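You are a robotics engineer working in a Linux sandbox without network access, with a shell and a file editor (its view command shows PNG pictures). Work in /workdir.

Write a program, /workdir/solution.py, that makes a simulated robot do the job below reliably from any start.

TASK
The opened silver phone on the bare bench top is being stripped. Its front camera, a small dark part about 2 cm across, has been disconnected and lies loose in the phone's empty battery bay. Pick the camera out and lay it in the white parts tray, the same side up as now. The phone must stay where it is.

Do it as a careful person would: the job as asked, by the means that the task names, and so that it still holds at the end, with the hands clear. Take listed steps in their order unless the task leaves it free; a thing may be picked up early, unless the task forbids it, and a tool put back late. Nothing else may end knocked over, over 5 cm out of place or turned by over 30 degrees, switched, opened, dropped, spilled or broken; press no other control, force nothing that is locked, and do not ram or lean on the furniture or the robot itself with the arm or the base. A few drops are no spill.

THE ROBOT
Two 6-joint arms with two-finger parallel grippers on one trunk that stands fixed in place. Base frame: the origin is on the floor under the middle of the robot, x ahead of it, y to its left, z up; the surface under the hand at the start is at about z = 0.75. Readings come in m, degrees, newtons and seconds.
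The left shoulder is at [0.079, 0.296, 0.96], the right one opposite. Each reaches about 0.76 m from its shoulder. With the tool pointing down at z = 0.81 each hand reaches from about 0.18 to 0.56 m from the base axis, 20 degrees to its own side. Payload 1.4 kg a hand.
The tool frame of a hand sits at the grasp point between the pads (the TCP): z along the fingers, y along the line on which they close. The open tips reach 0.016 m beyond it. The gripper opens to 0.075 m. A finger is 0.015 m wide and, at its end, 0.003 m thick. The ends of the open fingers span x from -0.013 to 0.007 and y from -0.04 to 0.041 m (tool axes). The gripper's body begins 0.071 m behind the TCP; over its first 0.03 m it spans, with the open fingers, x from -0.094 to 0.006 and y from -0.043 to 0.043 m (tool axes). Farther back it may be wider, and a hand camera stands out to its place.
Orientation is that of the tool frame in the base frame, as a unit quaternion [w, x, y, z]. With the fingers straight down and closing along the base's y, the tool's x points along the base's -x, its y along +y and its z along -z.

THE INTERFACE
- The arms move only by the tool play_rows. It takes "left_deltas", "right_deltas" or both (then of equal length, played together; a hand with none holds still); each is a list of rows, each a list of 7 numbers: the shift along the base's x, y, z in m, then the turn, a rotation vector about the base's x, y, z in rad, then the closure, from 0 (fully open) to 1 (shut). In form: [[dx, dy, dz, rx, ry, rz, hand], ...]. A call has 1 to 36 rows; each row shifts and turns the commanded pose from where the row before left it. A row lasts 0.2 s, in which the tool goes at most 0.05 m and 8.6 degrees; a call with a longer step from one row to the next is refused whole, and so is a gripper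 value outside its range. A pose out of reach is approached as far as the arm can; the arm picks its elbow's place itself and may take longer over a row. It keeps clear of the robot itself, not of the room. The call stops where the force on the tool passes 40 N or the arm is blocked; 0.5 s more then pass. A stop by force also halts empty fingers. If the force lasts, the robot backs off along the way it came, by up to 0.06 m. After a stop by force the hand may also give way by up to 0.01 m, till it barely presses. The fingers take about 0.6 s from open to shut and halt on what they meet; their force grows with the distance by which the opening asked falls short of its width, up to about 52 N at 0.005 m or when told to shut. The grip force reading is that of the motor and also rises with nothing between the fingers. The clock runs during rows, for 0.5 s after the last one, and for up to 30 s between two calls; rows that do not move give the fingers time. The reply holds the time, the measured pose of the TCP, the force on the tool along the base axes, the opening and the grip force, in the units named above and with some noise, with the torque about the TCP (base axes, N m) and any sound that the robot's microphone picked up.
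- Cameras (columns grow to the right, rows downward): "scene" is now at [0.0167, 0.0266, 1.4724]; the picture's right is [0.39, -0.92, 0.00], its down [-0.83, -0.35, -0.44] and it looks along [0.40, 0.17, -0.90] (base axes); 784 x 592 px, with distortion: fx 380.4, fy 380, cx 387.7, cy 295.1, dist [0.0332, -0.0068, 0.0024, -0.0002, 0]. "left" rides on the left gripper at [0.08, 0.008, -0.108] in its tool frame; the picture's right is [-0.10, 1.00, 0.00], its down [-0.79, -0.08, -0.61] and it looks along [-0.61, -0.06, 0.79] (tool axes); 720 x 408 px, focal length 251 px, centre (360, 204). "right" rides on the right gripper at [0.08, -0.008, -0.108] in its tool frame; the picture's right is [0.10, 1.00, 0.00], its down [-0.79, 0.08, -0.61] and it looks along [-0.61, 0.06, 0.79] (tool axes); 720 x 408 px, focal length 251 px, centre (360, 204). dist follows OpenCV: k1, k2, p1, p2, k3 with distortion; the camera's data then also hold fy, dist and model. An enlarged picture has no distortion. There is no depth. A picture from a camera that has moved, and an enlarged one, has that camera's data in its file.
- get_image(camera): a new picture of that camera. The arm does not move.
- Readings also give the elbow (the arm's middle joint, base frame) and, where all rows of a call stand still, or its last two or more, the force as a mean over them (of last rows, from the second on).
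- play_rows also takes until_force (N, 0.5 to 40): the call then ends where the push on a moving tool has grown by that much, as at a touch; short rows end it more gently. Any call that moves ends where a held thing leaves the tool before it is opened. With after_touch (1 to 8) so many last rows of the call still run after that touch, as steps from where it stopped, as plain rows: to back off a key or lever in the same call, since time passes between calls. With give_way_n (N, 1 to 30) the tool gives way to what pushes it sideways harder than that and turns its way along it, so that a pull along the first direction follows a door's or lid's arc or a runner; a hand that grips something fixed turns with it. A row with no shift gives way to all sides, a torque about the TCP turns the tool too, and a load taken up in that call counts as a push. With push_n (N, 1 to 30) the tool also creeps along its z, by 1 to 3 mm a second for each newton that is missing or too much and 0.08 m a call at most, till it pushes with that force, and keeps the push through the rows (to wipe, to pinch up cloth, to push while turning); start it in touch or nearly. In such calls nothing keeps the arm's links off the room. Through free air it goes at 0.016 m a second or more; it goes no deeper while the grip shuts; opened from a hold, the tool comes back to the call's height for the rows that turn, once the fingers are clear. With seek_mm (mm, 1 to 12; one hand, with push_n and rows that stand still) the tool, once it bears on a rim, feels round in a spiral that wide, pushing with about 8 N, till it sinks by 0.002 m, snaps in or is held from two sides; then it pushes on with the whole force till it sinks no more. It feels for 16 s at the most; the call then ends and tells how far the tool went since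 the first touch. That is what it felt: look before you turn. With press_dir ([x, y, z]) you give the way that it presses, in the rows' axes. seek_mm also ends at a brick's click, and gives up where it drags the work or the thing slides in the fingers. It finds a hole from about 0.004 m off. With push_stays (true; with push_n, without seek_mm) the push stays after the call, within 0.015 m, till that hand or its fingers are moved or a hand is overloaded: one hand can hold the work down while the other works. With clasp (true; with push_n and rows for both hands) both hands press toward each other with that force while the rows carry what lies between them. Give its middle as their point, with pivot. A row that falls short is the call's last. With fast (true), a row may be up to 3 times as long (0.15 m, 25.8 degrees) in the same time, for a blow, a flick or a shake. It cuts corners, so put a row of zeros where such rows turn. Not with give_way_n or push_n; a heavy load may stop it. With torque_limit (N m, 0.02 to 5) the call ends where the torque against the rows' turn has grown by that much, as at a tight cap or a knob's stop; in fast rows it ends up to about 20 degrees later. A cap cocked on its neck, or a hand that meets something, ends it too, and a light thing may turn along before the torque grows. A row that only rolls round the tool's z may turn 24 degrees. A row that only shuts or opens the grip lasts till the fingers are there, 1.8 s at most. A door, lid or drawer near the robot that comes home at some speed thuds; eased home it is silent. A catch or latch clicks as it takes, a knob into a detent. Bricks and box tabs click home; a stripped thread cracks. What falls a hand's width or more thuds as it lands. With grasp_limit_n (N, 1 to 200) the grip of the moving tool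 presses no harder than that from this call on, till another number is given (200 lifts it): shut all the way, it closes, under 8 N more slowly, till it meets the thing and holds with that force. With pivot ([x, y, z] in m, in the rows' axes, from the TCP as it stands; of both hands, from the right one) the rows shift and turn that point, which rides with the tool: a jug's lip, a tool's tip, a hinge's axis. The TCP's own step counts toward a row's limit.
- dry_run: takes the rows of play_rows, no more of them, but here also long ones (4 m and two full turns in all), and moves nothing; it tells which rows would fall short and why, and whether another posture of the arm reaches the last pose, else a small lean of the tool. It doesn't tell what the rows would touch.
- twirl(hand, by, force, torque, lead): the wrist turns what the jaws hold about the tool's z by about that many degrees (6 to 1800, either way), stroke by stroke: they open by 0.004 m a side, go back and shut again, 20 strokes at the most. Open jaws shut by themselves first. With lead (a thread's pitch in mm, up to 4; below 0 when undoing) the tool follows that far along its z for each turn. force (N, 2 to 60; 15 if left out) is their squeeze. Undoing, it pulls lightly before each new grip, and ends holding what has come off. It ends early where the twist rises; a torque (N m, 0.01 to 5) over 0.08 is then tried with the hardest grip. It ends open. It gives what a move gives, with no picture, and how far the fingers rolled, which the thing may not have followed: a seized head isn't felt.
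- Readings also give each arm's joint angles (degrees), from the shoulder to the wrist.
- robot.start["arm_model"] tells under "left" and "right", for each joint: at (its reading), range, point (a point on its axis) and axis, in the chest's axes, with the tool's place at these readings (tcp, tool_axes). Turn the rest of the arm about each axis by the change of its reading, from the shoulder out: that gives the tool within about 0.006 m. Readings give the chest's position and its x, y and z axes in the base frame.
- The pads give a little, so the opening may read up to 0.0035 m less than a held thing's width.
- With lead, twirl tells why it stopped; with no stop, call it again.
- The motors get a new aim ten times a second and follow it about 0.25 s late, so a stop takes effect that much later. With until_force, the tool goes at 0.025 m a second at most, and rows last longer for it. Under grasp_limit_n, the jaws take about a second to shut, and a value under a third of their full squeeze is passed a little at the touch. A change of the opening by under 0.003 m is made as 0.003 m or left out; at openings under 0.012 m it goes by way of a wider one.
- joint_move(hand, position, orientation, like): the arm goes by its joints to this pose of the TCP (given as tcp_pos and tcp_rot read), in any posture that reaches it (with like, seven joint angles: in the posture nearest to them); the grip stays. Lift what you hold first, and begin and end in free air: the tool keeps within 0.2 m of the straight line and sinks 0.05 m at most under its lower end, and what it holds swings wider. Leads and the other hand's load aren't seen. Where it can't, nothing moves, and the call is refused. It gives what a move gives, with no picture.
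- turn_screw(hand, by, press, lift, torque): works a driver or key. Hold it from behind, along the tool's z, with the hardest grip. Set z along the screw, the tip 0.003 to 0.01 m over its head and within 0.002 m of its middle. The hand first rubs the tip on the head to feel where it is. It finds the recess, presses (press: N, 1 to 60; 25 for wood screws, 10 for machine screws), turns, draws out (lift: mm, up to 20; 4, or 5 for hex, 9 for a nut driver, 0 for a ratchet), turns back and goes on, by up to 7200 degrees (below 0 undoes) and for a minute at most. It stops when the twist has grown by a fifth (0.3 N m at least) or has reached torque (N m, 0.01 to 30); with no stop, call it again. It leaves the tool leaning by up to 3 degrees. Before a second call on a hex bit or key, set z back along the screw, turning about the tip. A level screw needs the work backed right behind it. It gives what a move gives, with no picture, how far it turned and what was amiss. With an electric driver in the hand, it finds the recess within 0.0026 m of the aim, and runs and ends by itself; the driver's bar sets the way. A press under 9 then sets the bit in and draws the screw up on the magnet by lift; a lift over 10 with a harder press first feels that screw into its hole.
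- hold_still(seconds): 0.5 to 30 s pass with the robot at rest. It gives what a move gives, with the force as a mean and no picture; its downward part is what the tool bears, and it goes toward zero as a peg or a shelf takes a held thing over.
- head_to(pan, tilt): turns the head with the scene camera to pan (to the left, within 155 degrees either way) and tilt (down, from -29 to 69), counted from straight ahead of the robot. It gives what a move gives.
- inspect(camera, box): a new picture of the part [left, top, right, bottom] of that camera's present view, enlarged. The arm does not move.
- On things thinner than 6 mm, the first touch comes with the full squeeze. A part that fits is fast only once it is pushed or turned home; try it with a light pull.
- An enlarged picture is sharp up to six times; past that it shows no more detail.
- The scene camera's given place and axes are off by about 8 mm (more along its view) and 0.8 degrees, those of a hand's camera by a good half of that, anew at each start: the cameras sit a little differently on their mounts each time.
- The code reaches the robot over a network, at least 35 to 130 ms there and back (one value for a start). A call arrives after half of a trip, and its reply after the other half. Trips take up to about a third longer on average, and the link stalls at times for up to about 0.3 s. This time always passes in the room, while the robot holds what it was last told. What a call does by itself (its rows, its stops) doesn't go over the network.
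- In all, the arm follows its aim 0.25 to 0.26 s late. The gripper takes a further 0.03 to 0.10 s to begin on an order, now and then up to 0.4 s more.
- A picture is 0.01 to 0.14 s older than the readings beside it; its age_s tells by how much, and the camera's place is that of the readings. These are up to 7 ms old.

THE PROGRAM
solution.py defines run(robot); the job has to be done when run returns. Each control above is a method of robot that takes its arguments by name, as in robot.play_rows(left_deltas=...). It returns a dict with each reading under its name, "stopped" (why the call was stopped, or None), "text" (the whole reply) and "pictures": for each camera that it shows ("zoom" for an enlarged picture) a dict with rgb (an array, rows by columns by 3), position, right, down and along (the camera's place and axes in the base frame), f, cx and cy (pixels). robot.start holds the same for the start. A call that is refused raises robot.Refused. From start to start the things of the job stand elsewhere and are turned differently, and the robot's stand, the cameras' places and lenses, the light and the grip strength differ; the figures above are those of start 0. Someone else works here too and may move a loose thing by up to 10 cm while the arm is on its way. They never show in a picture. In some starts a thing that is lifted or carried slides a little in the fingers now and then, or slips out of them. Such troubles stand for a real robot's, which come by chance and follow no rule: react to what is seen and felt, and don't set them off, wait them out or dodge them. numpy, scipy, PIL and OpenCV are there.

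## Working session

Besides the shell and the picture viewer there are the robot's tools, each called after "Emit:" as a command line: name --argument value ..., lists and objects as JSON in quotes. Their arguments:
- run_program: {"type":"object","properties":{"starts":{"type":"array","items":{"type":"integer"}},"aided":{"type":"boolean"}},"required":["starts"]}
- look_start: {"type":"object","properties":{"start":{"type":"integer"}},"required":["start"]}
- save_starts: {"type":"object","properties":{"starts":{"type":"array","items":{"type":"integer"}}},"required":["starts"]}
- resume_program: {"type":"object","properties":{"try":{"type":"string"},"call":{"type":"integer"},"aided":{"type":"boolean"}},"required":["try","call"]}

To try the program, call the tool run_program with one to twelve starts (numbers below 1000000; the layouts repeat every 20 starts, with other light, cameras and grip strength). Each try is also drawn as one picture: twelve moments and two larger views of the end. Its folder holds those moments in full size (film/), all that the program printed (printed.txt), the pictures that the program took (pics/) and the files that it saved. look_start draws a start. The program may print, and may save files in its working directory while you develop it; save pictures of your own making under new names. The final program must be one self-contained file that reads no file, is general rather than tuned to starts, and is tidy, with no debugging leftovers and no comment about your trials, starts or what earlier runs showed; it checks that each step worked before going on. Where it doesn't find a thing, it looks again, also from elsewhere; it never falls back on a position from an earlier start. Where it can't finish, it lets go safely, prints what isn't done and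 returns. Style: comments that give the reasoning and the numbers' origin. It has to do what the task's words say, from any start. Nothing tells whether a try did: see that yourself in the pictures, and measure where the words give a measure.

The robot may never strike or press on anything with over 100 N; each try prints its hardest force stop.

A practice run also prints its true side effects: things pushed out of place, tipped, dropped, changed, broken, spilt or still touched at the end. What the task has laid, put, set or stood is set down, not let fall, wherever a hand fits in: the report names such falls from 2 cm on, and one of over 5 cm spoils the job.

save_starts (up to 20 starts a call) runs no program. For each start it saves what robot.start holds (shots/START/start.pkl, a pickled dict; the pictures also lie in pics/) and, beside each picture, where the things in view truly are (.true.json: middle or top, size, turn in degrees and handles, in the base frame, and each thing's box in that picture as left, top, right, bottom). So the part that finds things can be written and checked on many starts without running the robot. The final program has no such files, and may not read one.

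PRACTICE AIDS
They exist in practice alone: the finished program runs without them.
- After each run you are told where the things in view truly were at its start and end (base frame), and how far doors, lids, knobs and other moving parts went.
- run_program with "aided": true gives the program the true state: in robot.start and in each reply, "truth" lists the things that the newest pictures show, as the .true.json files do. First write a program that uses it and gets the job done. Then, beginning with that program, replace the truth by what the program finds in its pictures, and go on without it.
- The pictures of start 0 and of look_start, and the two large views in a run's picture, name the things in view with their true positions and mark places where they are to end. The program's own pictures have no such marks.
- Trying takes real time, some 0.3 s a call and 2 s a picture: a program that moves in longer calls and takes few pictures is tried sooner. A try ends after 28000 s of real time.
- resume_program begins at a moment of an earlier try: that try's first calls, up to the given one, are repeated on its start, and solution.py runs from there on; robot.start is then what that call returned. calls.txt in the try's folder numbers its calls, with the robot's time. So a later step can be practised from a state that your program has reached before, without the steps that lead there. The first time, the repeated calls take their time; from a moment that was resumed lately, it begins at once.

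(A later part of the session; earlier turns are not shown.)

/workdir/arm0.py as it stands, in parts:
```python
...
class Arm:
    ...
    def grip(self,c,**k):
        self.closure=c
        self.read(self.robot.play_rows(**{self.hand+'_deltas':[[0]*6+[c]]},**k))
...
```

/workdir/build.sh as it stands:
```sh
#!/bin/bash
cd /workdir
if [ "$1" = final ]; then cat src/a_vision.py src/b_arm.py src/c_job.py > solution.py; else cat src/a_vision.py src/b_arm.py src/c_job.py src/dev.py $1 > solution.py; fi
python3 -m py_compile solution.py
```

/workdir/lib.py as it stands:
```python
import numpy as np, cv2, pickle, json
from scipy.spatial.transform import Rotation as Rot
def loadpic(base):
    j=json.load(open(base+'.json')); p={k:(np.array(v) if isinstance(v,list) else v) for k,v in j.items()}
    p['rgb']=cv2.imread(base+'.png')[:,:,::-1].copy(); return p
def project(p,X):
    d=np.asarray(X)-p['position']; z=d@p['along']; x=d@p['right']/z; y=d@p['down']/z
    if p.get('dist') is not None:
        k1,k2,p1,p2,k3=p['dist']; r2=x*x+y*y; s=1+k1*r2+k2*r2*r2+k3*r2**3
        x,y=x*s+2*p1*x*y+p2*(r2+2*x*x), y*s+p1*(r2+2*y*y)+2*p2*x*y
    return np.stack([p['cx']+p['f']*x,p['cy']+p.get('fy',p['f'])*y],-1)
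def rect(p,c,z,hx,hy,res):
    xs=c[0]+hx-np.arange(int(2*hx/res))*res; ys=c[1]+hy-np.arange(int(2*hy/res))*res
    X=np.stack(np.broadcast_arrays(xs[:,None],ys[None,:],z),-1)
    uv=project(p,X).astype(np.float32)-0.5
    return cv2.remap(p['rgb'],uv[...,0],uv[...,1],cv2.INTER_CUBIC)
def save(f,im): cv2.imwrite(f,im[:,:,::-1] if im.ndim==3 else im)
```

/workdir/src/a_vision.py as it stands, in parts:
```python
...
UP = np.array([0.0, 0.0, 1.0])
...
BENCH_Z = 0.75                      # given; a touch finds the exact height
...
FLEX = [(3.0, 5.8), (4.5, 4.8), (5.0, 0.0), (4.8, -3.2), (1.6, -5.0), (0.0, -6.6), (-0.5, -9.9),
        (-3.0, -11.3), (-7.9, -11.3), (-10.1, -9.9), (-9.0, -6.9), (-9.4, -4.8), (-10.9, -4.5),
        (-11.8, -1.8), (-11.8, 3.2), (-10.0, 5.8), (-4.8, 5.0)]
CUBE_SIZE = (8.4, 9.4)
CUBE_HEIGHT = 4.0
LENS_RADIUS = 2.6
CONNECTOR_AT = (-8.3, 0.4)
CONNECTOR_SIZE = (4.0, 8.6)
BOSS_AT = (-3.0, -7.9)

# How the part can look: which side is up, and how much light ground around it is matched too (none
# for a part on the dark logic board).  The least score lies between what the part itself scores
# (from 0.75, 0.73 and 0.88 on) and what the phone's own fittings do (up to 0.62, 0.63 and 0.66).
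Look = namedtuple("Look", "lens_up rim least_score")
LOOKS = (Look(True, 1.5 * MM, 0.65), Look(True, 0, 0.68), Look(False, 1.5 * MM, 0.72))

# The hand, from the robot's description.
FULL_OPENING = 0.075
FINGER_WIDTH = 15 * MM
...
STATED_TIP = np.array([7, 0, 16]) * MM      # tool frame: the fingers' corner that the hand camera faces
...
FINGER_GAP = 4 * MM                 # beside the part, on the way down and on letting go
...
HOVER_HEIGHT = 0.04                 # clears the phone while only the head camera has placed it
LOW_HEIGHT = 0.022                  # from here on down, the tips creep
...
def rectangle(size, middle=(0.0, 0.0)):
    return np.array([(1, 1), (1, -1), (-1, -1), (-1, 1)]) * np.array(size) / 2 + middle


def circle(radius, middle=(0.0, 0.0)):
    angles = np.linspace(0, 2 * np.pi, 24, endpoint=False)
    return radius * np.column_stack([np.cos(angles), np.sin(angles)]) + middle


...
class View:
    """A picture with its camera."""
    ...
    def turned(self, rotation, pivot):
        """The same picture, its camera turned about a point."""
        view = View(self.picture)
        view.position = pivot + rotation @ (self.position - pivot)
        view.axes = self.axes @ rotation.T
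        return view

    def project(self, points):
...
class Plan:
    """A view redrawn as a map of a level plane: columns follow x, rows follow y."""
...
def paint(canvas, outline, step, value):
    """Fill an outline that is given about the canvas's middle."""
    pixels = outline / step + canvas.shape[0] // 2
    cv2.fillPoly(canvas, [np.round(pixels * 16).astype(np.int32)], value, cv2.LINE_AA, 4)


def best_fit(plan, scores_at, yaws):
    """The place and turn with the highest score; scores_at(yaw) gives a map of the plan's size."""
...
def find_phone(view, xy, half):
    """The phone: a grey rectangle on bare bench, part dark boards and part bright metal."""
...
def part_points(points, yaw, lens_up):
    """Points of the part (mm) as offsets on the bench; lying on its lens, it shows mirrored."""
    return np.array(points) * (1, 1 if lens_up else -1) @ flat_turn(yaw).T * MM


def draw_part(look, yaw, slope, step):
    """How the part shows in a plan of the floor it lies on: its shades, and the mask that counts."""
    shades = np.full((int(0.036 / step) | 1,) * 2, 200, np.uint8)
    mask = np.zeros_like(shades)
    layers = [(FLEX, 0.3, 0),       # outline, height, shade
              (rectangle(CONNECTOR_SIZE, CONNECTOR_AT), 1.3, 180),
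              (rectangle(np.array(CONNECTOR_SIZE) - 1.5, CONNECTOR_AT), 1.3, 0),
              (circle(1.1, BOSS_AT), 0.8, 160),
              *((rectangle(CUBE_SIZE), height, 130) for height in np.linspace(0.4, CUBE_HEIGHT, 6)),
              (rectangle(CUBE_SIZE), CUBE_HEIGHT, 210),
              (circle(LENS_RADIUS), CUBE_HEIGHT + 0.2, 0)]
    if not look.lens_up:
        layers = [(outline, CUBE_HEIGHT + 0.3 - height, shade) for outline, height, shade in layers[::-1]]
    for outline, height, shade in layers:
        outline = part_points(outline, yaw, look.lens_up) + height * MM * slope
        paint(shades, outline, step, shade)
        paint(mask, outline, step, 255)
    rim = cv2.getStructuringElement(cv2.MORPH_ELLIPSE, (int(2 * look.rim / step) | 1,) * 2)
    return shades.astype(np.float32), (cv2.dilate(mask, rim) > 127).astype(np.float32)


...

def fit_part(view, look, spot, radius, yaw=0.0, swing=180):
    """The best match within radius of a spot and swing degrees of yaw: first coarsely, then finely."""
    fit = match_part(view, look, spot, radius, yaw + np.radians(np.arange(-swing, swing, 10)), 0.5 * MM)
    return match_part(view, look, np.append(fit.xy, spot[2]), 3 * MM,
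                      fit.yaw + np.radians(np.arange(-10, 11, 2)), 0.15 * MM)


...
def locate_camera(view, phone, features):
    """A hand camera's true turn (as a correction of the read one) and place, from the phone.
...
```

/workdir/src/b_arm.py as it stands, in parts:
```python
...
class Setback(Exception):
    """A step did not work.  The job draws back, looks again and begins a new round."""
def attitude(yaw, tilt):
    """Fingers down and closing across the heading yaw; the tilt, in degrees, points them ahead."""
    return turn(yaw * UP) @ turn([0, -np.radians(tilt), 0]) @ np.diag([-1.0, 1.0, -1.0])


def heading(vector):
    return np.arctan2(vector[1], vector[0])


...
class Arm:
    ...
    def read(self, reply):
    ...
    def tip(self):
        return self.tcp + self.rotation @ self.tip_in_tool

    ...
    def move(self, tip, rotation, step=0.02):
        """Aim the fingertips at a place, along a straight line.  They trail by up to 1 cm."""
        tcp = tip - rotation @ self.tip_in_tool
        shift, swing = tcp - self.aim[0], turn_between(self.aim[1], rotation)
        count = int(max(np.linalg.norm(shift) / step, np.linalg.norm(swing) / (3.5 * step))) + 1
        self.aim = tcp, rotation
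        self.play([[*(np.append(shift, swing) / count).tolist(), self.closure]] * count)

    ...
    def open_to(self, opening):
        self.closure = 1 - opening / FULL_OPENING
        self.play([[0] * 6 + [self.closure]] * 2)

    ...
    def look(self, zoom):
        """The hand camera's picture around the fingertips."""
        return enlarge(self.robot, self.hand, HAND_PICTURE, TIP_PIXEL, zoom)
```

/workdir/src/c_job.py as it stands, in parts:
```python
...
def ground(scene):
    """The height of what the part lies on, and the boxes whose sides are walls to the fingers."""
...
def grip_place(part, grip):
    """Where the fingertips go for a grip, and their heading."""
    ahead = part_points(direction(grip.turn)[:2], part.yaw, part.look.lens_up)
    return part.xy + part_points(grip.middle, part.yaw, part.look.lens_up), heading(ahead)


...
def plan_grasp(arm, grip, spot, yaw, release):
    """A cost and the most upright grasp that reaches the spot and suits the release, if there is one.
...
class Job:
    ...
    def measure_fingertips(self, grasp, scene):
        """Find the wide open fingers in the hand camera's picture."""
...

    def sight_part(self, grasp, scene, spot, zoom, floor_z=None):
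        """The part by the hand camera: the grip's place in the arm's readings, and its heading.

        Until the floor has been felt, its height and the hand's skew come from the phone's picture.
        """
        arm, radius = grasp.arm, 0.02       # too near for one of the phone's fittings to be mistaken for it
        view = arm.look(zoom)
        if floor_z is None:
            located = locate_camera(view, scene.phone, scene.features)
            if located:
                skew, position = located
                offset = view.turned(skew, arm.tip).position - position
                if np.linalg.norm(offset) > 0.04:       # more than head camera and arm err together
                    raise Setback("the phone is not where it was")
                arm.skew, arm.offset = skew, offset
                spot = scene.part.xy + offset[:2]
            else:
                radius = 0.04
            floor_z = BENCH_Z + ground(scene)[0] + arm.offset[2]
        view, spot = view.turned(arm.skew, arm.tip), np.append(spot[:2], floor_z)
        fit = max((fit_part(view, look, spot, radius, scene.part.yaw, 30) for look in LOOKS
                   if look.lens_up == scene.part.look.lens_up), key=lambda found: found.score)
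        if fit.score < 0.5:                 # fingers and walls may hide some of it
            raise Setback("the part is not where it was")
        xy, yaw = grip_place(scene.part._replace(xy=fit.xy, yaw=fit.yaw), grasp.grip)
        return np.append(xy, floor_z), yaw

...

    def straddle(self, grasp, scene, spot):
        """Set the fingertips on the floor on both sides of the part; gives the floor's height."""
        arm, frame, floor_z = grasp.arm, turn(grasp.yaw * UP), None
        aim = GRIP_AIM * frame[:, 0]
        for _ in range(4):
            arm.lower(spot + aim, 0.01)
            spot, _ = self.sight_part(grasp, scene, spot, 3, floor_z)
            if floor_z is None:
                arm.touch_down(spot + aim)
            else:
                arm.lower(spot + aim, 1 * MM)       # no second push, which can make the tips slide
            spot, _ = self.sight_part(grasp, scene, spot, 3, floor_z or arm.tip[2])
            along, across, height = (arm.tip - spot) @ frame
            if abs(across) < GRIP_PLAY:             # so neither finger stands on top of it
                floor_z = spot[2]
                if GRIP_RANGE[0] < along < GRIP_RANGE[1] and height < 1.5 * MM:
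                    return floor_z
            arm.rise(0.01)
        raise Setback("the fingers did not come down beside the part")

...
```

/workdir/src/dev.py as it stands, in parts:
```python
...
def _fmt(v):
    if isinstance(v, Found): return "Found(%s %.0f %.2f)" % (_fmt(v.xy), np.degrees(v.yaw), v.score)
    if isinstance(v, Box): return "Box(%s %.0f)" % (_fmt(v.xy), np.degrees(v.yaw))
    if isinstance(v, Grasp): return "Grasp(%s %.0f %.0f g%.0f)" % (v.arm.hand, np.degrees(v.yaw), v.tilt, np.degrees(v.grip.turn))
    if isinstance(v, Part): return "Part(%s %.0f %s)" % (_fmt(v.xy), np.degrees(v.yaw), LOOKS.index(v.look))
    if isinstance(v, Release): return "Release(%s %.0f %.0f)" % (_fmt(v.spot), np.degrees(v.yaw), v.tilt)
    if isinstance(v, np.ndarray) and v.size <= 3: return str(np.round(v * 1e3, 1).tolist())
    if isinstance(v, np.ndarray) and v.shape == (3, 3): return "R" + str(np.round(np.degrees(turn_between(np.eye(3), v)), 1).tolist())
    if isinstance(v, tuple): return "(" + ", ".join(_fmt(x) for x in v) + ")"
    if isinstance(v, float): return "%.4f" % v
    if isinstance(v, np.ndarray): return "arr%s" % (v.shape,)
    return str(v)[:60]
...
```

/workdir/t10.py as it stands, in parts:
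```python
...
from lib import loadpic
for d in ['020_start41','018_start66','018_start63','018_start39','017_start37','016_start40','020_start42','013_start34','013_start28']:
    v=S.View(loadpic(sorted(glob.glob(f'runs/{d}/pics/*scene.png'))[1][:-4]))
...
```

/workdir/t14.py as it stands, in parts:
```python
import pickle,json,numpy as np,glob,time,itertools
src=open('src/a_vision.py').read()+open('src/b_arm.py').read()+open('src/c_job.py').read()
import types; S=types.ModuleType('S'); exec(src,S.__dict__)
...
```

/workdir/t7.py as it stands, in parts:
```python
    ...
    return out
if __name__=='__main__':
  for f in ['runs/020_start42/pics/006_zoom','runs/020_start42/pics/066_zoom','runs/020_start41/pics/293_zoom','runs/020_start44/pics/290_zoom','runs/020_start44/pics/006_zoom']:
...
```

```bash
cd /workdir; awk "/DROP 2/,0" runs/041_start30/dev.txt | grep -E "fit_part|inspect" | cut -c1-90 | head -12; python3 - <<'E'
import glob,json,numpy as np,cv2
from lib import *
fs=sorted(glob.glob('runs/041_start30/pics/*zoom.json'))
L=[f[:-5] for f in fs if json.load(open(f))['f']>2000]
ims=[]
for f in (L[0],L[-3],L[-2]):
    p=loadpic(f); im=rect(p,(0.44,0.04),0.754,0.09,0.06,0.0003); ims.append(im); print(f)
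save('pics/m.png',np.hstack(ims))
E
```

```text
  #217 inspect scene camera [385.0, 33.0, 755.0] -123 t176  phone [430.0, 40.0, 753.0] -90
  #218 inspect scene camera [385.0, 33.0, 755.0] -123 t176  phone [430.0, 40.0, 753.0] -90
   fit_part 0 Found([388.0, 24.8] -16 0.49)
   fit_part 1 Found([373.9, 9.5] -30 0.61)
   fit_part 2 Found([467.4, 30.3] 156 0.55)
   fit_part 0 Found([388.0, 24.6] -20 0.48)
   fit_part 1 Found([373.8, 9.5] -30 0.61)
   fit_part 2 Found([466.6, 37.6] -164 0.54)
  #219 inspect scene camera [385.0, 33.0, 755.0] -123 t176  phone [430.0, 40.0, 753.0] -90
   fit_part 0 Found([333.9, -36.4] -64 0.45)
   fit_part 1 Found([373.7, 9.4] -30 0.61)
   fit_part 2 Found([447.0, 6.1] -100 0.49)
runs/041_start30/pics/006_zoom
runs/041_start30/pics/391_zoom
runs/041_start30/pics/392_zoom
```

View /workdir/pics/m.png

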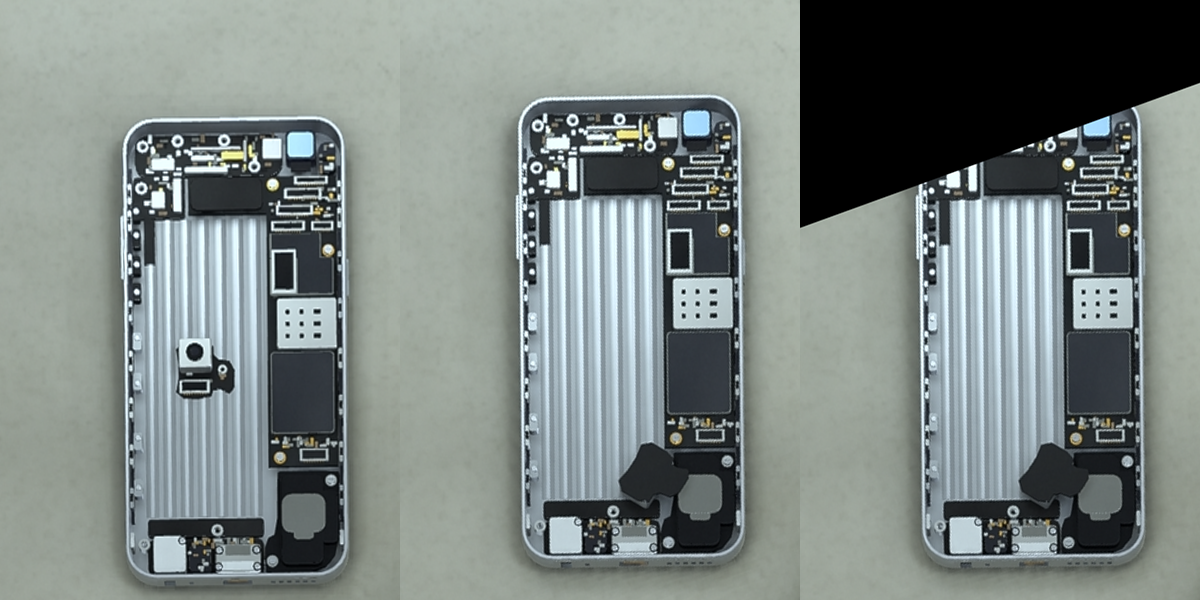

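```bash
cd /workdir; cat > t17.py <<'E'
import glob,json,numpy as np,cv2,types,sys,time
src=open('src/a_vision.py').read()
S=types.ModuleType('S'); exec(src,S.__dict__)
from lib import *
MM=1e-3
def edges(plan,step,g0):
    logs=np.log(cv2.GaussianBlur(plan.rgb.astype(np.float32),(0,0),0.3*MM/step)+15)
    gx,gy=cv2.Sobel(logs,-1,1,0,scale=MM/step/8).mean(-1),cv2.Sobel(logs,-1,0,1,scale=MM/step/8).mean(-1)
    return gx,gy
def match(view,spot,radius,yaws,step,g0=0.06,mode=0):
    border=int(0.036/step)//2
    plan=S.Plan(view,spot[:2],spot[2],radius+border*step,step)
    gx,gy=edges(plan,step,g0); g2=gx*gx+gy*gy; n=g2+g0**2
    e=g2/n; c=(gx*gx-gy*gy)/n; s=2*gx*gy/n
    slope=view.slope(spot[:2],spot[2])
    def scores_at(yaw):
        m=np.zeros((2*border+1,)*2,np.uint8)
        S.paint(m,S.part_points(S.FLEX,yaw,False)+4*MM*slope,step,255)
        b=cv2.GaussianBlur(m.astype(np.float32)/255,(0,0),0.35*MM/step)
        tx,ty=cv2.Sobel(b,-1,1,0),cv2.Sobel(b,-1,0,1); t2=tx*tx+ty*ty
        inside=cv2.erode((m>127).astype(np.uint8),cv2.getStructuringElement(cv2.MORPH_ELLIPSE,(int(2.6*MM/step)|1,)*2)).astype(np.float32)
        sc=(cv2.filter2D(c,-1,(tx*tx-ty*ty)/t2.sum())+cv2.filter2D(s,-1,2*tx*ty/t2.sum()))-cv2.filter2D(e,-1,inside/inside.sum())
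        return np.pad((sc*plan.seen)[border:-border,border:-border],border)
    return S.best_fit(plan,scores_at,yaws)
def fit(view,spot,radius,yaw=0,swing=180,**k):
    f=match(view,spot,radius,yaw+np.radians(np.arange(-swing,swing,10)),0.5*MM,**k)
    return match(view,np.append(f.xy,spot[2]),3*MM,f.yaw+np.radians(np.arange(-10,11,2)),0.15*MM,**k)
def heads(run):
    return [f[:-5] for f in sorted(glob.glob(f'runs/{run}/pics/*zoom.json')) if json.load(open(f))['f']>2000]
def centre(v):
    r=v.axes[2]+(v.size/2-v.middle)/v.focal@v.axes[:2]; return v.position+r*(0.751-v.position[2])/r[2]
if __name__=="__main__":
  for g0 in (0.03,0.06,0.1):
    out=[]
    for run,idx in (('041_start30',-3),('041_start30',-2),('020_start42',1),('020_start41',1),('020_start41',2)):
        v=S.View(loadpic(heads(run)[idx])); f=fit(v,centre(v),0.1,g0=g0); out.append("%s %.0f %.2f"%(np.round(f.xy*1e3),np.degrees(f.yaw),f.score))
    neg=[]
    for run in sorted(glob.glob('runs/03[78]*'))[::2]:
        v=S.View(loadpic(heads(run[5:])[1])); neg.append(round(fit(v,centre(v),0.1,g0=g0).score,2))
    print(g0,out,neg)
E
time python3 t17.py
```

```text
Traceback (most recent call last):
  File "/workdir/t17.py", line 36, in <module>
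    v=S.View(loadpic(heads(run)[idx])); f=fit(v,centre(v),0.1,g0=g0); out.append("%s %.0f %.2f"%(np.round(f.xy*1e3),np.degrees(f.yaw),f.score))
                     ~~~~~~~~~~^^^^^
IndexError: list index out of range

real	0m2.695s
user	0m2.713s
sys	0m0.068s
```

```bash
cd /workdir; python3 - <<'E'
from t17 import *
for r in ('020_start41','020_start42','034_start42','041_start25','036_start30'): print(r,[h[-8:-5] for h in heads(r)])
E
grep -B5 "find_part Part(.* 2)" runs/041_start25/dev.txt | grep inspect | head -3 | cut -c1-80; ls runs/034_start42/pics | head -8
```

```text
020_start41 ['006', '059', '060', '061', '065', '066', '067', '071', '072', '073', '077', '078', '079', '083', '084', '085', '089', '090', '091', '095', '096', '097', '101', '102', '103', '107', '108', '109', '113', '114', '115', '119', '120', '121', '125', '126', '127', '131', '132', '133', '137', '138', '139', '143', '144', '145', '148', '149', '150', '153', '154', '155', '158', '159', '160', '163', '164', '165', '168', '169', '170', '173', '174', '175', '178', '179', '180', '183', '184', '185', '188', '189', '190', '193', '194', '195', '198', '199', '200', '203', '204', '205', '208', '209', '210', '213', '214', '215', '218', '219', '220', '223', '224', '225', '228', '229', '230', '233', '234', '235', '238', '239', '240', '243', '244', '245', '248', '249', '250', '253', '254', '255', '258', '259', '260', '263', '264', '265', '268', '269', '270', '273', '274', '275', '278', '279', '280', '283', '284', '285', '288', '289', '290', '293', '294', '295']
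020_start42 []
034_start42 []
041_start25 []
036_start30 ['006', '059', '060', '107', '108', '196', '197', '201', '202', '273', '274', '286', '287', '435', '436', '510', '511', '515', '516', '559', '560', '633', '634', '638', '639', '708', '709', '781', '782', '786', '787', '831', '832']
  #518 inspect scene camera [452.0, 108.0, 753.0] 152 t180  phone [479.0, 90.0, 
  #594 inspect scene camera [379.0, 210.0, 752.0] -86 t180  phone [479.0, 90.0, 
  #732 inspect scene camera [377.0, 225.0, 752.0] -85 t180  phone [479.0, 90.0, 
067_scene.json
067_scene.png
068_zoom.json
068_zoom.png
072_zoom.json
072_zoom.png
076_zoom.json
076_zoom.png
```

```bash
cd /workdir; sed -i "s/json.load(open(f))\['f'\]>2000/json.load(open(f))['position'][2]>1.2/" t17.py; time python3 t17.py
```

```text
0.03 ['[385.  28.] 150 0.60', '[385.  28.] 150 0.59', '[481.  99.] 42 0.23', '[381.   9.] 180 0.07', '[385.   2.] -68 0.53'] [0.04, 0.0, 0.14, 0.0, 0.0, 0.0, 0.11, 0.0, 0.18, 0.0]
0.06 ['[385.  28.] 150 0.70', '[385.  28.] 150 0.69', '[481.  99.] 42 0.49', '[381.   9.] 180 0.24', '[385.   2.] -68 0.74'] [0.19, 0.09, 0.28, 0.09, 0.09, 0.0, 0.22, 0.16, 0.29, 0.16]
0.1 ['[385.  28.] 150 0.70', '[385.  28.] 150 0.70', '[481.  99.] 42 0.64', '[381.   9.] 180 0.28', '[385.   2.] -68 0.81'] [0.23, 0.19, 0.31, 0.19, 0.2, 0.14, 0.25, 0.22, 0.3, 0.24]
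real	0m48.469s
user	0m48.183s
sys	0m0.452s
```

```bash
cd /workdir; nproc; cat > t18.py <<'E'
from t17 import *
from multiprocessing import Pool
cv2.setNumThreads(1)
def synth(args):
    run,seed,g0=args
    rng=np.random.default_rng(seed)
    H=heads(run); p0=loadpic(H[0]); v0=S.View(p0)
    part=S.fit_part(v0,S.LOOKS[0],centre(v0),0.03)
    # flex shade from the wing of the lens-up part
    px=v0.project(np.append(part.xy+S.part_points([(-6.5,-8.5)],part.yaw,True)[0],0.7513)).astype(int)
    shade=np.median(p0['rgb'][px[1]-2:px[1]+3,px[0]-2:px[0]+3].reshape(-1,3),0)
    p=loadpic(H[-2]); v=S.View(p); ph=S.find_phone(v,centre(v)[:2],0.11)
    xy=ph.xy+[rng.uniform(-0.055,0.055),rng.uniform(-0.028,-0.005)]; yaw=rng.uniform(-np.pi,np.pi)
    pts=np.insert(xy+S.part_points(S.FLEX,yaw,False),2,0.759,axis=1)
    m=np.zeros(p['rgb'].shape[:2],np.uint8); cv2.fillPoly(m,[np.round((v.project(pts)-0.5)*16).astype(np.int32)],255,cv2.LINE_AA,4)
    m=cv2.GaussianBlur(m/255.,(0,0),0.7)[...,None]
    p['rgb']=np.clip(p['rgb']*(1-m)+m*(shade+rng.normal(0,2,p['rgb'].shape)),0,255).astype(np.uint8)
    f=fit(S.View(p),np.append(ph.xy,0.751),0.07,g0=g0)
    exp=xy+0.004*v.slope(xy,0.751)
    ok=np.linalg.norm(f.xy-exp)<0.003 and abs(np.angle(np.exp(1j*(f.yaw-yaw))))<0.2
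    return round(f.score,2) if ok else -round(f.score,2)
def real(args):
    run,idx,g0=args
    v=S.View(loadpic(heads(run)[idx])); return round(fit(v,centre(v),0.1,g0=g0).score,2)
if __name__=="__main__":
  runs=[r[5:] for r in sorted(glob.glob('runs/03[78]*'))]
  with Pool(4) as P:
    for g0 in (0.1,0.16):
        print(g0,'synth',sorted(P.map(synth,[(r,i,g0) for i,r in enumerate(runs*2)])))
        print(' real',P.map(real,[(r,i,g0) for r,i in (('041_start30',-3),('020_start42',1),('020_start41',2),('034_start42',0))]))
        print(' lens up',sorted(P.map(real,[(r,0,g0) for r in runs]))[-5:],sorted(P.map(real,[(r,-1,g0) for r in runs]))[-5:])
E
time python3 t18.py
```

```text
2
0.1 synth [-0.3, -0.24, 0.34, 0.39, 0.43, 0.47, 0.47, 0.48, 0.48, 0.49, 0.49, 0.51, 0.53, 0.54, 0.54, 0.56, 0.57, 0.57, 0.58, 0.62, 0.62, 0.62, 0.62, 0.64, 0.64, 0.65, 0.65, 0.66, 0.66, 0.67, 0.69, 0.7, 0.72, 0.73, 0.73, 0.77, 0.78, 0.83, 0.87, 0.89]
 real [0.7, 0.64, 0.81, 0.63]
 lens up [0.26, 0.27, 0.28, 0.29, 0.29] [0.17, 0.21, 0.25, 0.27, 0.27]
0.16 synth [-0.28, -0.25, -0.25, 0.33, 0.35, 0.42, 0.42, 0.42, 0.44, 0.46, 0.46, 0.49, 0.49, 0.49, 0.5, 0.52, 0.52, 0.53, 0.54, 0.54, 0.55, 0.55, 0.58, 0.59, 0.59, 0.61, 0.61, 0.65, 0.65, 0.66, 0.67, 0.68, 0.7, 0.74, 0.75, 0.75, 0.76, 0.83, 0.88, 0.89]
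 real [0.67, 0.71, 0.82, 0.7]
 lens up [0.27, 0.27, 0.27, 0.28, 0.29] [0.16, 0.2, 0.26, 0.26, 0.28]
real	2m1.781s
user	3m52.:00s
sys	0m1.850s
```

```bash
cd /workdir; for f in runs/0*/dev.txt; do grep -A0 -h "get_image scene camera" $f | sed -E 's/.*camera \[([^]]*)\] (-?[0-9]+) t([0-9]+).*/\1 \3/' | awk -v f=$f '$3<770 && $4>8 {k=$1 $2 $4; if(!(k in s)){s[k]=1; print substr(f,6,11), $3, $4}}'; done | awk '{printf "%s:z%d,t%d  ", $1,$2-750,$3}'; echo; grep -h "unseen" runs/03[56]*/printed.txt | cut -c1-100
```

```text
023_start41:z2,t180  025_start41:z2,t180  029_start41:z2,t180  029_start41:z2,t180  029_start41:z2,t180  029_start41:z2,t180  029_start41:z2,t180  030_start41:z2,t180  030_start41:z2,t180  030_start41:z2,t180  030_start41:z2,t180  031_start41:z2,t180  032_start42:z3,t180  032_start42:z3,t180  032_start42:z3,t180  032_start42:z3,t180  032_start42:z3,t180  032_start42:z3,t180  032_start42:z3,t180  032_start42:z2,t180  032_start42:z2,t180  032_start42:z2,t180  033_start44:z6,t180  033_start44:z2,t180  033_start44:z2,t180  034_start42:z3,t180  034_start42:z2,t180  034_start42:z2,t180  036_start30:z6,t18  036_start30:z6,t15  036_start30:z2,t180  036_start32:z5,t24  036_start33:z6,t21  041_start25:z3,t180  041_start25:z2,t180  041_start25:z2,t180  041_start25:z2,t180  041_start25:z2,t180  041_start25:z2,t180  041_start30:z6,t16  041_start30:z5,t176  041_start33:z5,t13  043_start25:z9,t69  
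```

```bash
cd /workdir; python3 - <<'E'
p='src/a_vision.py'; s=open(p).read()
old=s[s.index("def draw_part"):s.index("def fit_part")]
new='''def disc(diameter, step):
    return cv2.getStructuringElement(cv2.MORPH_ELLIPSE, (int(diameter / step) | 1,) * 2)


def draw_face(yaw, slope, step):
    """How the part shows lens up in a plan of the floor it lies on: its shades and its mask."""
    shades = np.full((int(PART_WINDOW / step) | 1,) * 2, 200, np.uint8)
    mask = np.zeros_like(shades)
    layers = [(FLEX, 0.3, 0),       # outline, height, shade
              (rectangle(CONNECTOR_SIZE, CONNECTOR_AT), 1.3, 180),
              (rectangle(np.array(CONNECTOR_SIZE) - 1.5, CONNECTOR_AT), 1.3, 0),
              (circle(1.1, BOSS_AT), 0.8, 160),
              *((rectangle(CUBE_SIZE), height, 130) for height in np.linspace(0.4, CUBE_HEIGHT, 6)),
              (rectangle(CUBE_SIZE), CUBE_HEIGHT, 210),
              (circle(LENS_RADIUS), CUBE_HEIGHT + 0.2, 0)]
    for outline, height, shade in layers:
        outline = part_points(outline, yaw, True) + height * MM * slope
        paint(shades, outline, step, shade)
        paint(mask, outline, step, 255)
    return shades.astype(np.float32), mask


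def face_scorer(plan, slope, rim):
    """Normalised correlation with the drawn part.  Logs of the shades tame metal's glints."""
    shades = np.log(plan.rgb.mean(-1, dtype=np.float32) + 15)
    shades -= shades.mean()

    def scores_at(yaw):
        drawn, mask = draw_face(yaw, slope, plan.step)
        mask = (cv2.dilate(mask, disc(2 * rim, plan.step)) > 127).astype(np.float32)
        drawn = mask * (drawn - np.average(drawn, weights=mask))
        mask /= mask.sum()
        spread = cv2.filter2D(shades ** 2, -1, mask) - cv2.filter2D(shades, -1, mask) ** 2
        # The floor under the spread keeps faint stains on a blank surface from scoring.
        return cv2.filter2D(shades, -1, drawn) / np.sqrt(
            np.maximum(spread, 0.05) * np.count_nonzero(mask) * np.sum(drawn ** 2))

    return scores_at


def back_scorer(plan, slope):
    """The part's back is plain, and the ground may be lighter or darker.  So the score is the share of
    its outline that has an edge along it, less the share of its inside that has any edge."""

    def edges(shades):
        """Their squared steepness (per mm), and the same split by twice their angle, which drops the sign."""
        shades = cv2.GaussianBlur(shades, (0, 0), 0.3 * MM / plan.step)
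        x, y = (cv2.Sobel(shades, -1, *axis, scale=MM / plan.step / 8) for axis in ((1, 0), (0, 1)))
        return np.array([x * x + y * y, x * x - y * y, 2 * x * y])

    seen = edges(np.log(plan.rgb.mean(-1, dtype=np.float32) + 15))
    seen /= seen[0] + 0.12 ** 2         # a step of 12 % in brightness counts half; grain makes less

    def scores_at(yaw):
        mask = np.zeros((int(PART_WINDOW / plan.step) | 1,) * 2, np.uint8)
        paint(mask, part_points(FLEX, yaw, False) + CUBE_HEIGHT * MM * slope, plan.step, 255)
        drawn = edges(mask.astype(np.float32))
        inside = (cv2.erode(mask, disc(2.6 * MM, plan.step)) > 127).astype(np.float32)
        kernels = -inside / inside.sum(), *drawn[1:] / drawn[0].sum()
        return sum(cv2.filter2D(layer, -1, kernel) for layer, kernel in zip(seen, kernels))

    return scores_at


def match_part(view, look, spot, radius, yaws, step):
    border = int(PART_WINDOW / step) // 2
    plan = Plan(view, spot[:2], spot[2], radius + border * step, step)
    slope = view.slope(spot[:2], spot[2])
    scores_at = face_scorer(plan, slope, look.rim) if look.lens_up else back_scorer(plan, slope)
    return best_fit(plan, lambda yaw: np.pad((scores_at(yaw) * plan.seen)[border:-border, border:-border], border),
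                    yaws)


'''
s=s.replace(old,new)
old=s[s.index("# How the part can look"):s.index("# The hand, from")]
new='''# How the part can look: which side is up, and how much light ground around it is matched too (none
# for a part on the dark logic board).  The least score lies between what the part itself scores
# (from about 0.75, 0.73 and 0.45 on) and what the phone's own fittings do (up to 0.62, 0.63 and 0.31).
Look = namedtuple("Look", "lens_up rim least_score")
LOOKS = (Look(True, 1.5 * MM, 0.65), Look(True, 0, 0.68), Look(False, 0, 0.38))
PART_WINDOW = 0.036                 # holds the part in any turn about its lens

'''
s=s.replace(old,new)
open(p,'w').write(s)

p='src/c_job.py'; s=open(p).read()
old=s[s.index("    def sight_part"):s.index("    def straddle")]
new='''    def sight_part(self, grasp, scene, spot, floor_z=None, first_look=False):
        """The part by the hand camera: the grip's place in the arm's readings, and its heading.

        It is looked for only as far around the expected spot as that can err, so that none of the
        phone's fittings is mistaken for it.  Until the floor has been felt, its height and the hand's
        skew come from the phone's picture.
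        """
        arm, part = grasp.arm, scene.part
        view, radius = arm.look(2 if first_look else 3), 0.04 if first_look else 0.012
        xy = spot[:2] + part.xy - grip_place(part, grasp.grip)[0]
        if floor_z is None:
            located = locate_camera(view, scene.phone, scene.features)
            if located:
                skew, position = located
                offset = view.turned(skew, arm.tip).position - position
                if np.linalg.norm(offset) > 0.04:       # more than head camera and arm err together
                    raise Setback("the phone is not where it was")
                arm.skew, arm.offset = skew, offset
                if first_look:
                    xy, radius = part.xy + offset[:2], 0.02
            floor_z = BENCH_Z + ground(scene)[0] + arm.offset[2]
        view = view.turned(arm.skew, arm.tip)
        fit = max((fit_part(view, look, np.append(xy, floor_z), radius, part.yaw, 30) for look in LOOKS
                   if look.lens_up == part.look.lens_up), key=lambda found: found.score)
        if fit.score < 0.75 * part.look.least_score:    # fingers and walls may hide some of it
            raise Setback("the part is not where it was")
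        xy, yaw = grip_place(part._replace(xy=fit.xy, yaw=fit.yaw), grasp.grip)
        return np.append(xy, floor_z), yaw

    def approach(self, grasp, scene):
        """Bring the half open fingers over the part, looking twice on the way."""
        arm = grasp.arm
        if arm.tip_in_tool is STATED_TIP:
            self.measure_fingertips(grasp, scene)
        arm.open_to(grasp.grip.width + 2 * FINGER_GAP)
        xy, yaw = grip_place(scene.part, grasp.grip)
        spot = np.append(xy, BENCH_Z + ground(scene)[0]) + arm.offset
        for height in (HOVER_HEIGHT, LOW_HEIGHT):
            _, grasp = plan_grasp(arm, grasp.grip, spot, yaw, grasp.release)
            if grasp is None:
                raise Setback("the part is out of reach")
            arm.move(spot + height * UP, arm.skew.T @ attitude(yaw, grasp.tilt))
            spot, yaw = self.sight_part(grasp, scene, spot, first_look=height == HOVER_HEIGHT)
        return grasp, spot

'''
s=s.replace(old,new)
s=s.replace("self.sight_part(grasp, scene, spot, 3, floor_z)","self.sight_part(grasp, scene, spot, floor_z)")
s=s.replace("self.sight_part(grasp, scene, spot, 3, floor_z or arm.tip[2])","self.sight_part(grasp, scene, spot, floor_z or arm.tip[2])")
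open(p,'w').write(s)
E
./build.sh
python3 - <<'E'
# how far do successive sightings jump (after the first look)?
import glob,re,numpy as np
J=[]
for f in sorted(glob.glob('/workdir/runs/0[34]*/dev.txt')):
    prev=None;cur=None;n=0;loc=None
    for l in open(f):
        if 'choose_grasp Grasp' in l: prev=None;n=0
        if 'locate_camera' in l: loc='None' not in l
        m=re.search(r'fit_part \d Found\(\[(\S+), (\S+)\] \S+ (\S+)\)',l)
        if m: cur=np.array([float(m[1]),float(m[2])]); sc=float(m[3])
        if l.startswith('sight_part'):
            if prev is not None: J.append((round(np.abs(cur-prev).max(),1),f[14:25],n,loc,sc))
            prev=cur;n+=1;loc='-'
J.sort(reverse=True); print(len(J)); print(J[:24])
E
```

```text
447
[(np.float64(47.5), '041_start25', 8, False, 0.56), (np.float64(45.8), '041_start25', 9, '-', 0.6), (np.float64(44.3), '041_start25', 4, True, 0.5), (np.float64(41.2), '041_start25', 2, True, 0.53), (np.float64(30.0), '041_start23', 2, False, 0.54), (np.float64(23.1), '041_start23', 2, False, 0.53), (np.float64(22.5), '041_start25', 7, '-', 0.58), (np.float64(20.4), '041_start25', 3, '-', 0.53), (np.float64(18.6), '041_start25', 6, False, 0.56), (np.float64(16.9), '041_start25', 1, False, 0.55), (np.float64(13.2), '041_start25', 5, '-', 0.6), (np.float64(12.8), '041_start25', 1, False, 0.54), (np.float64(12.1), '036_start33', 1, False, 0.8), (np.float64(10.5), '036_start33', 1, True, 0.63), (np.float64(9.8), '036_start32', 3, '-', 0.61), (np.float64(8.8), '036_start32', 2, True, 0.59), (np.float64(8.2), '044_start33', 3, '-', 0.78), (np.float64(8.2), '041_start23', 4, False, 0.79), (np.float64(7.9), '036_start32', 3, '-', 0.65), (np.float64(6.5), '044_start33', 1, False, 0.6), (np.float64(6.3), '044_start33', 3, '-', 0.79), (np.float64(5.5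), '041_start33', 3, '-', 0.77), (np.float64(5.2), '044_start33', 3, '-', 0.8), (np.float64(4.9), '041_start23', 5, '-', 0.63)]
```

```bash
cd /workdir; python3 - <<'E'
import glob,re,numpy as np
for pat in ('03[78]','044'):
  J=[]
  for f in sorted(glob.glob('/workdir/runs/%s*/dev.txt'%pat)):
    sc=[]
    for l in open(f):
        if 'inspect' in l: sc=[]
        m=re.search(r'fit_part \d Found\(\[(\S+), (\S+)\] \S+ (\S+)\)',l)
        if m: sc.append(float(m[3]))
        if l.startswith('sight_part'): J.append(max(sc))
  print(len(J),sorted(J)[:14],np.median(J))
E
sed -i 's/fit.score < 0.75 \* part.look.least_score: /fit.score < 0.85 * part.look.least_score: /' src/c_job.py; ./build.sh; grep -n "0.85 \*" solution.py; grep -n "#21[5-7] " runs/041_start30/dev.txt | cut -c1-60;  grep -n "#51[4-6] " runs/041_start25/dev.txt | cut -c1-60
```

```text
84 [0.72, 0.72, 0.75, 0.75, 0.76, 0.76, 0.76, 0.76, 0.76, 0.77, 0.77, 0.77, 0.77, 0.77] 0.815
125 [0.6, 0.63, 0.63, 0.65, 0.66, 0.68, 0.69, 0.69, 0.69, 0.7, 0.7, 0.71, 0.71, 0.71] 0.8
956:        if fit.score < 0.85 * part.look.least_score:    # fingers and walls may hide some of it
360:  #216 get_image scene camera [385.0, 33.0, 755.0] -123 
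363:  #217 inspect scene camera [385.0, 33.0, 755.0] -123 t1
857:  #514 get_image scene camera [452.0, 108.0, 753.0] 152 
860:  #516 get_image scene camera [452.0, 108.0, 753.0] 152 
```

Emit:
resume_program --try "041_start30" --call 213 --aided true

```text
start 30: the program ran to its end; ended at 471 s after 236 calls; force stops 0; side effects: none; picture: runs/045_start30/film.png
truly, at the start (base frame, m): front camera middle [0.426, 0.049, 0.753], turned -90.0 degrees; white parts tray top [0.356, -0.098, 0.753], turned -134.0 degrees; opened phone middle [0.43, 0.04, 0.753], turned -90.0 degrees; parts tray middle [0.356, -0.098, 0.757], turned -134.0 degrees; speaker module middle [0.38, 0.02, 0.753], turned -90.0 degrees; logic board middle [0.44, 0.032, 0.753], turned -90.0 degrees; rear camera middle [0.491, 0.02, 0.753], turned -90.0 degrees; tweezer arm middle [0.709, -0.186, 0.792], turned to 3.2 degrees (shut 0.0, open 3.0); speaker module middle [0.649, 0.206, 0.8], turned -85.0 degrees; speaker module middle [0.662, 0.201, 0.793], turned -82.0 degrees; opened phone middle [0.697, 0.23, 0.8], turned -85.0 degrees; repair mat middle [0.75, -0.05, 0.786], turned -88.0 degrees; logic board middle [0.707, 0.222, 0.799], turned -85.0 degrees; fan rotor middle [0.547, 0.409, 1.156], turned to -0.2 degrees (shut 0.0, open 360.0); opened phone middle [0.709, 0.227, 0.793], turned -82.0 degrees; mobile phone middle [0.71, 0.224, 0.786], turned -88.0 degrees
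truly, at the end (base frame, m): front camera middle [0.361, -0.093, 0.756], turned -150.0 degrees; white parts tray top [0.356, -0.098, 0.753], turned -134.0 degrees; opened phone middle [0.431, 0.04, 0.753], turned -90.0 degrees; parts tray middle [0.356, -0.098, 0.757], turned -134.0 degrees; table fan middle [0.551, 0.474, 0.935], turned -90.0 degrees; phone screw middle [0.368, 0.029, 0.753], turned -90.0 degrees; fan rotor middle [0.547, 0.409, 1.156], turned to -0.2 degrees (shut 0.0, open 360.0); phone screw middle [0.399, 0.027, 0.753], turned -90.0 degrees; speaker module middle [0.38, 0.02, 0.753], turned -90.0 degrees; tilting fan head middle [0.547, 0.439, 1.157], turned to -0.0 degrees (shut 0.0, open 30.0); phone screw middle [0.392, 0.011, 0.753], turned -90.0 degrees; logic board middle [0.44, 0.031, 0.753], turned -90.0 degrees; phone screw middle [0.461, 0.012, 0.753], turned -90.0 degrees; rear camera middle [0.491, 0.02, 0.753], turned -90.0 degrees; speaker module middle [0.649, 0.206, 0.8], turned -85.0 degrees
truly, parts that move: tweezer arm turns from 0 (shut) to 3 (open) degrees: 3.2 at the start, 3.2 to 3.2 on the way, 3.2 at the end; fan rotor turns from 0 (shut) to 360 (open) degrees: -0.2 at the start, -0.2 to -0.2 on the way, -0.2 at the end; tilting fan head turns from 0 (shut) to 30 (open) degrees: -0 at the start, -0 to -0 on the way, -0 at the end; fan dial turns from 0 (shut) to 120 (open) degrees: 0 at the start, 0 to 0 on the way, 0 at the end
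Looking again: the part is not where it was
The front camera lies in the parts tray, lens up.
```

Emit:
resume_program --try "041_start25" --call 513 --aided true

```text
start 25: the program ran to its end; ended at 767 s after 263 calls; force stops 0; side effects: parts tray was pushed out of place; picture: runs/046_start25/film.png
truly, at the start (base frame, m): front camera middle [0.476, 0.099, 0.753], turned -90.0 degrees; white parts tray top [0.394, -0.031, 0.753], turned 178.0 degrees; opened phone middle [0.48, 0.09, 0.753], turned -90.0 degrees; parts tray middle [0.394, -0.031, 0.757], turned 178.0 degrees; speaker module middle [0.43, 0.07, 0.753], turned -90.0 degrees; logic board middle [0.49, 0.082, 0.753], turned -90.0 degrees; rear camera middle [0.541, 0.07, 0.753], turned -90.0 degrees; speaker module middle [0.699, 0.256, 0.8], turned -85.0 degrees; fan dial middle [0.566, 0.531, 0.951], turned to 0.0 degrees (shut 0.0, open 120.0); tweezer arm middle [0.759, -0.136, 0.792], turned to 3.2 degrees (shut 0.0, open 3.0); curved tweezers middle [0.769, -0.139, 0.787], turned -5.0 degrees; table fan middle [0.601, 0.524, 0.935], turned -90.0 degrees; fan rotor middle [0.597, 0.459, 1.156], turned to -0.2 degrees (shut 0.0, open 360.0); opened phone middle [0.747, 0.28, 0.8], turned -85.0 degrees; tilting fan head middle [0.597, 0.489, 1.157], turned to -0.0 degrees (shut 0.0, open 30.0); logic board middle [0.757, 0.272, 0.799], turned -85.0 degrees
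truly, at the end (base frame, m): front camera middle [0.38, -0.033, 0.756], turned -132.0 degrees; white parts tray top [0.379, -0.03, 0.753], turned 101.0 degrees; opened phone middle [0.477, 0.089, 0.753], turned -90.0 degrees; phone screw middle [0.415, 0.079, 0.753], turned -90.0 degrees; speaker module middle [0.427, 0.07, 0.753], turned -90.0 degrees; phone screw middle [0.446, 0.076, 0.753], turned -90.0 degrees; phone screw middle [0.439, 0.061, 0.753], turned -90.0 degrees; parts tray middle [0.379, -0.03, 0.757], turned 101.0 degrees; logic board middle [0.487, 0.081, 0.753], turned -90.0 degrees; phone screw middle [0.508, 0.061, 0.753], turned -90.0 degrees; phone screw middle [0.528, 0.078, 0.753], turned -90.0 degrees; rear camera middle [0.538, 0.069, 0.753], turned -90.0 degrees; table fan middle [0.601, 0.524, 0.935], turned -90.0 degrees; fan rotor middle [0.597, 0.459, 1.156], turned to -0.2 degrees (shut 0.0, open 360.0); tilting fan head middle [0.597, 0.489, 1.157], turned to -0.0 degrees (shut 0.0, open 30.0)
truly, parts that move: fan dial turns from 0 (shut) to 120 (open) degrees: 0 at the start, 0 to 0 on the way, 0 at the end; tweezer arm turns from 0 (shut) to 3 (open) degrees: 3.2 at the start, 3.2 to 3.2 on the way, 3.2 at the end; fan rotor turns from 0 (shut) to 360 (open) degrees: -0.2 at the start, -0.2 to -0.2 on the way, -0.2 at the end; tilting fan head turns from 0 (shut) to 30 (open) degrees: -0 at the start, -0 to -0 on the way, -0 at the end; right folding leg turns from 0 (shut) to 102 (open) degrees: 0.1 at the start, 0.1 to 0.1 on the way, 0.1 at the end
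The front camera lies in the parts tray, lens up.
```

```bash
cd /workdir; for r in 045_start30 046_start25; do grep -E "fit_part 2|^sight_part|choose_grasp|^!! sight|^shut|find_part|cpu" runs/$r/dev.txt | awk '/fit_part 2/{s=$NF; next} /^sight_part/{print "  ",s,$3,$4,$5; next} /^!!/{print s, $0; next} {print}' | cut -c1-90 | awk '/^   0/{printf "%s |",$0; next}{print}' | head -20; grep -B12 "== turn_over" runs/$r/dev.txt | grep move | cut -c15-100 | tail -7; done
```

```text
   find_part Part([379.1, 26.7] 150 2)
   choose_grasp Grasp(left -120 6 g-90)
   choose_grasp room inf floor 5 edge
   0.49) [16.4, -0.8, 48.5] |   0.41) [5.6, 0.8, 29.1] |   0.35) [1.7, 1.0, 9.1] |0.28) !! sight_part Setback('the part is not where it was')
   find_part Part([379.3, 26.7] 150 2)
   choose_grasp Grasp(left -120 6 g-90)
   choose_grasp room inf floor 5 edge
   0.53) [-2.5, 0.3, 44.4] |   0.48) [1.3, 0.4, 31.0] |   0.44) [0.2, 2.4, 9.1] |   0.44) [-0.5, 0.1, 0.0] |shut tip [393.4, 50.6, 760.6] open 16.2 grip 12.3
shut tip [335.6, 168.9, 746.5] open 16.2 grip 16.5
shut tip [299.9, 139.1, 792.6] open 16.6 grip 6.5
   find_part Part([338.2, 167.6] -58 0)
   choose_grasp Grasp(left -58 6 g0)
   choose_grasp room 85.2 floor 0 cube
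   0.20) [-6.0, 9.3, 45.8] |   0.20) [1.9, 9.5, 31.2] |   0.20) [1.7, -0.3, 8.7] |   0.20) [2.5, -0.3, 0.0] |shut tip [342.8, 185.7, 756.7] open 9.7 grip 11.5
   find_part Part([362.9, -106.0] -58 0)
cpu 26
[343.5, 175.1, 766.8] lead [-11.4, -10.7, 30.2] open 16.6 Fz 7.0 Fxy 5.4 t 381.1
[343.8, 175.4, 766.8] lead [-13.4, -12.4, 32.3] open 16.6 Fz 7.9 Fxy 8.0 t 381.9
[344.0, 175.4, 767.1] lead [-15.4, -14.3, 34.6] open 16.6 Fz 7.4 Fxy 6.8 t 382.7
[344.7, 176.0, 767.2] lead [-17.0, -15.7, 36.6] open 16.6 Fz 8.2 Fxy 7.0 t 383.5
[345.2, 176.1, 767.1] lead [-18.8, -17.5, 38.5] open 16.6 Fz 10.0 Fxy 10.9 t 384.3
[345.7, 176.6, 767.1] lead [-20.6, -19.0, 40.6] open 16.6 Fz 10.8 Fxy 11.0 t 385.1
[346.5, 180.0, 771.3] lead [0.8, 3.4, 4.2] open 16.6 Fz -1.7 Fxy 4.3 t 387.1
   find_part Part([472.2, 106.0] 64 2)
   choose_grasp Grasp(left -71 6 g135)
   choose_grasp room 1.2 floor 1 edge
   0.62) [-1.8, 15.2, 44.7] |   0.52) [-7.2, -0.8, 12.6] |   0.49) [1.7, 1.1, 10.3] |   0.61) [2.8, -0.9, 0.0] |shut tip [449.7, 98.2, 754.2] open 23.2 grip 11.6
   find_part Part([406.4, 218.5] -176 2)
   choose_grasp Grasp(left -86 6 g-90)
   choose_grasp room 86.9 floor 0 edge
   0.71) [1.9, -9.1, 41.9] |   0.71) [-0.3, -3.7, 23.5] |   0.70) [1.2, 2.8, 9.4] |   0.61) [-0.7, 0.3, 0.0] |shut tip [398.8, 219.0, 751.9] open 16.1 grip 14.2
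shut tip [380.7, 194.2, 760.9] open 16.1 grip 15.0
shut tip [335.8, 165.1, 803.4] open 16.6 grip 5.6
   find_part Part([439.0, 223.5] -60 0)
   choose_grasp Grasp(left -60 6 g0)
   choose_grasp room 85.1 floor 0 cube
   0.18) [-0.7, -10.1, 43.0] |   0.18) [0.5, -5.8, 26.1] |   0.18) [-0.2, 0.8, 9.7] |   0.18) [0.2, 1.0, 0.0] |shut tip [423.6, 220.9, 751.5] open 10.1 grip 21.0
   find_part Part([400.5, -39.1] -42 0)
cpu 25
[403.2, 213.6, 757.8] lead [-16.0, -7.6, 23.0] open 16.6 Fz 5.3 Fxy 8.6 t 679.1
[404.3, 214.1, 757.0] lead [-17.4, -8.8, 24.2] open 16.6 Fz 6.4 Fxy 8.0 t 679.9
[405.4, 214.6, 756.8] lead [-18.7, -9.9, 26.0] open 16.6 Fz 6.5 Fxy 9.4 t 680.6
[408.4, 216.9, 755.9] lead [-18.2, -9.4, 27.1] open 16.6 Fz 6.3 Fxy 8.2 t 681.9
[414.7, 220.6, 753.1] lead [-14.4, -7.4, 26.3] open 16.6 Fz 6.3 Fxy 1.2 t 683.1
[420.9, 222.1, 752.6] lead [-10.7, -7.5, 27.8] open 16.8 Fz 10.3 Fxy 20.3 t 683.9
[417.1, 219.3, 755.8] lead [-3.7, -2.8, 3.1] open 16.8 Fz -0.1 Fxy 7.5 t 685.3
```

```bash
cd /workdir; cp -r src src_046; ./build.sh src/exp7.py
```

```text
(no output)
```

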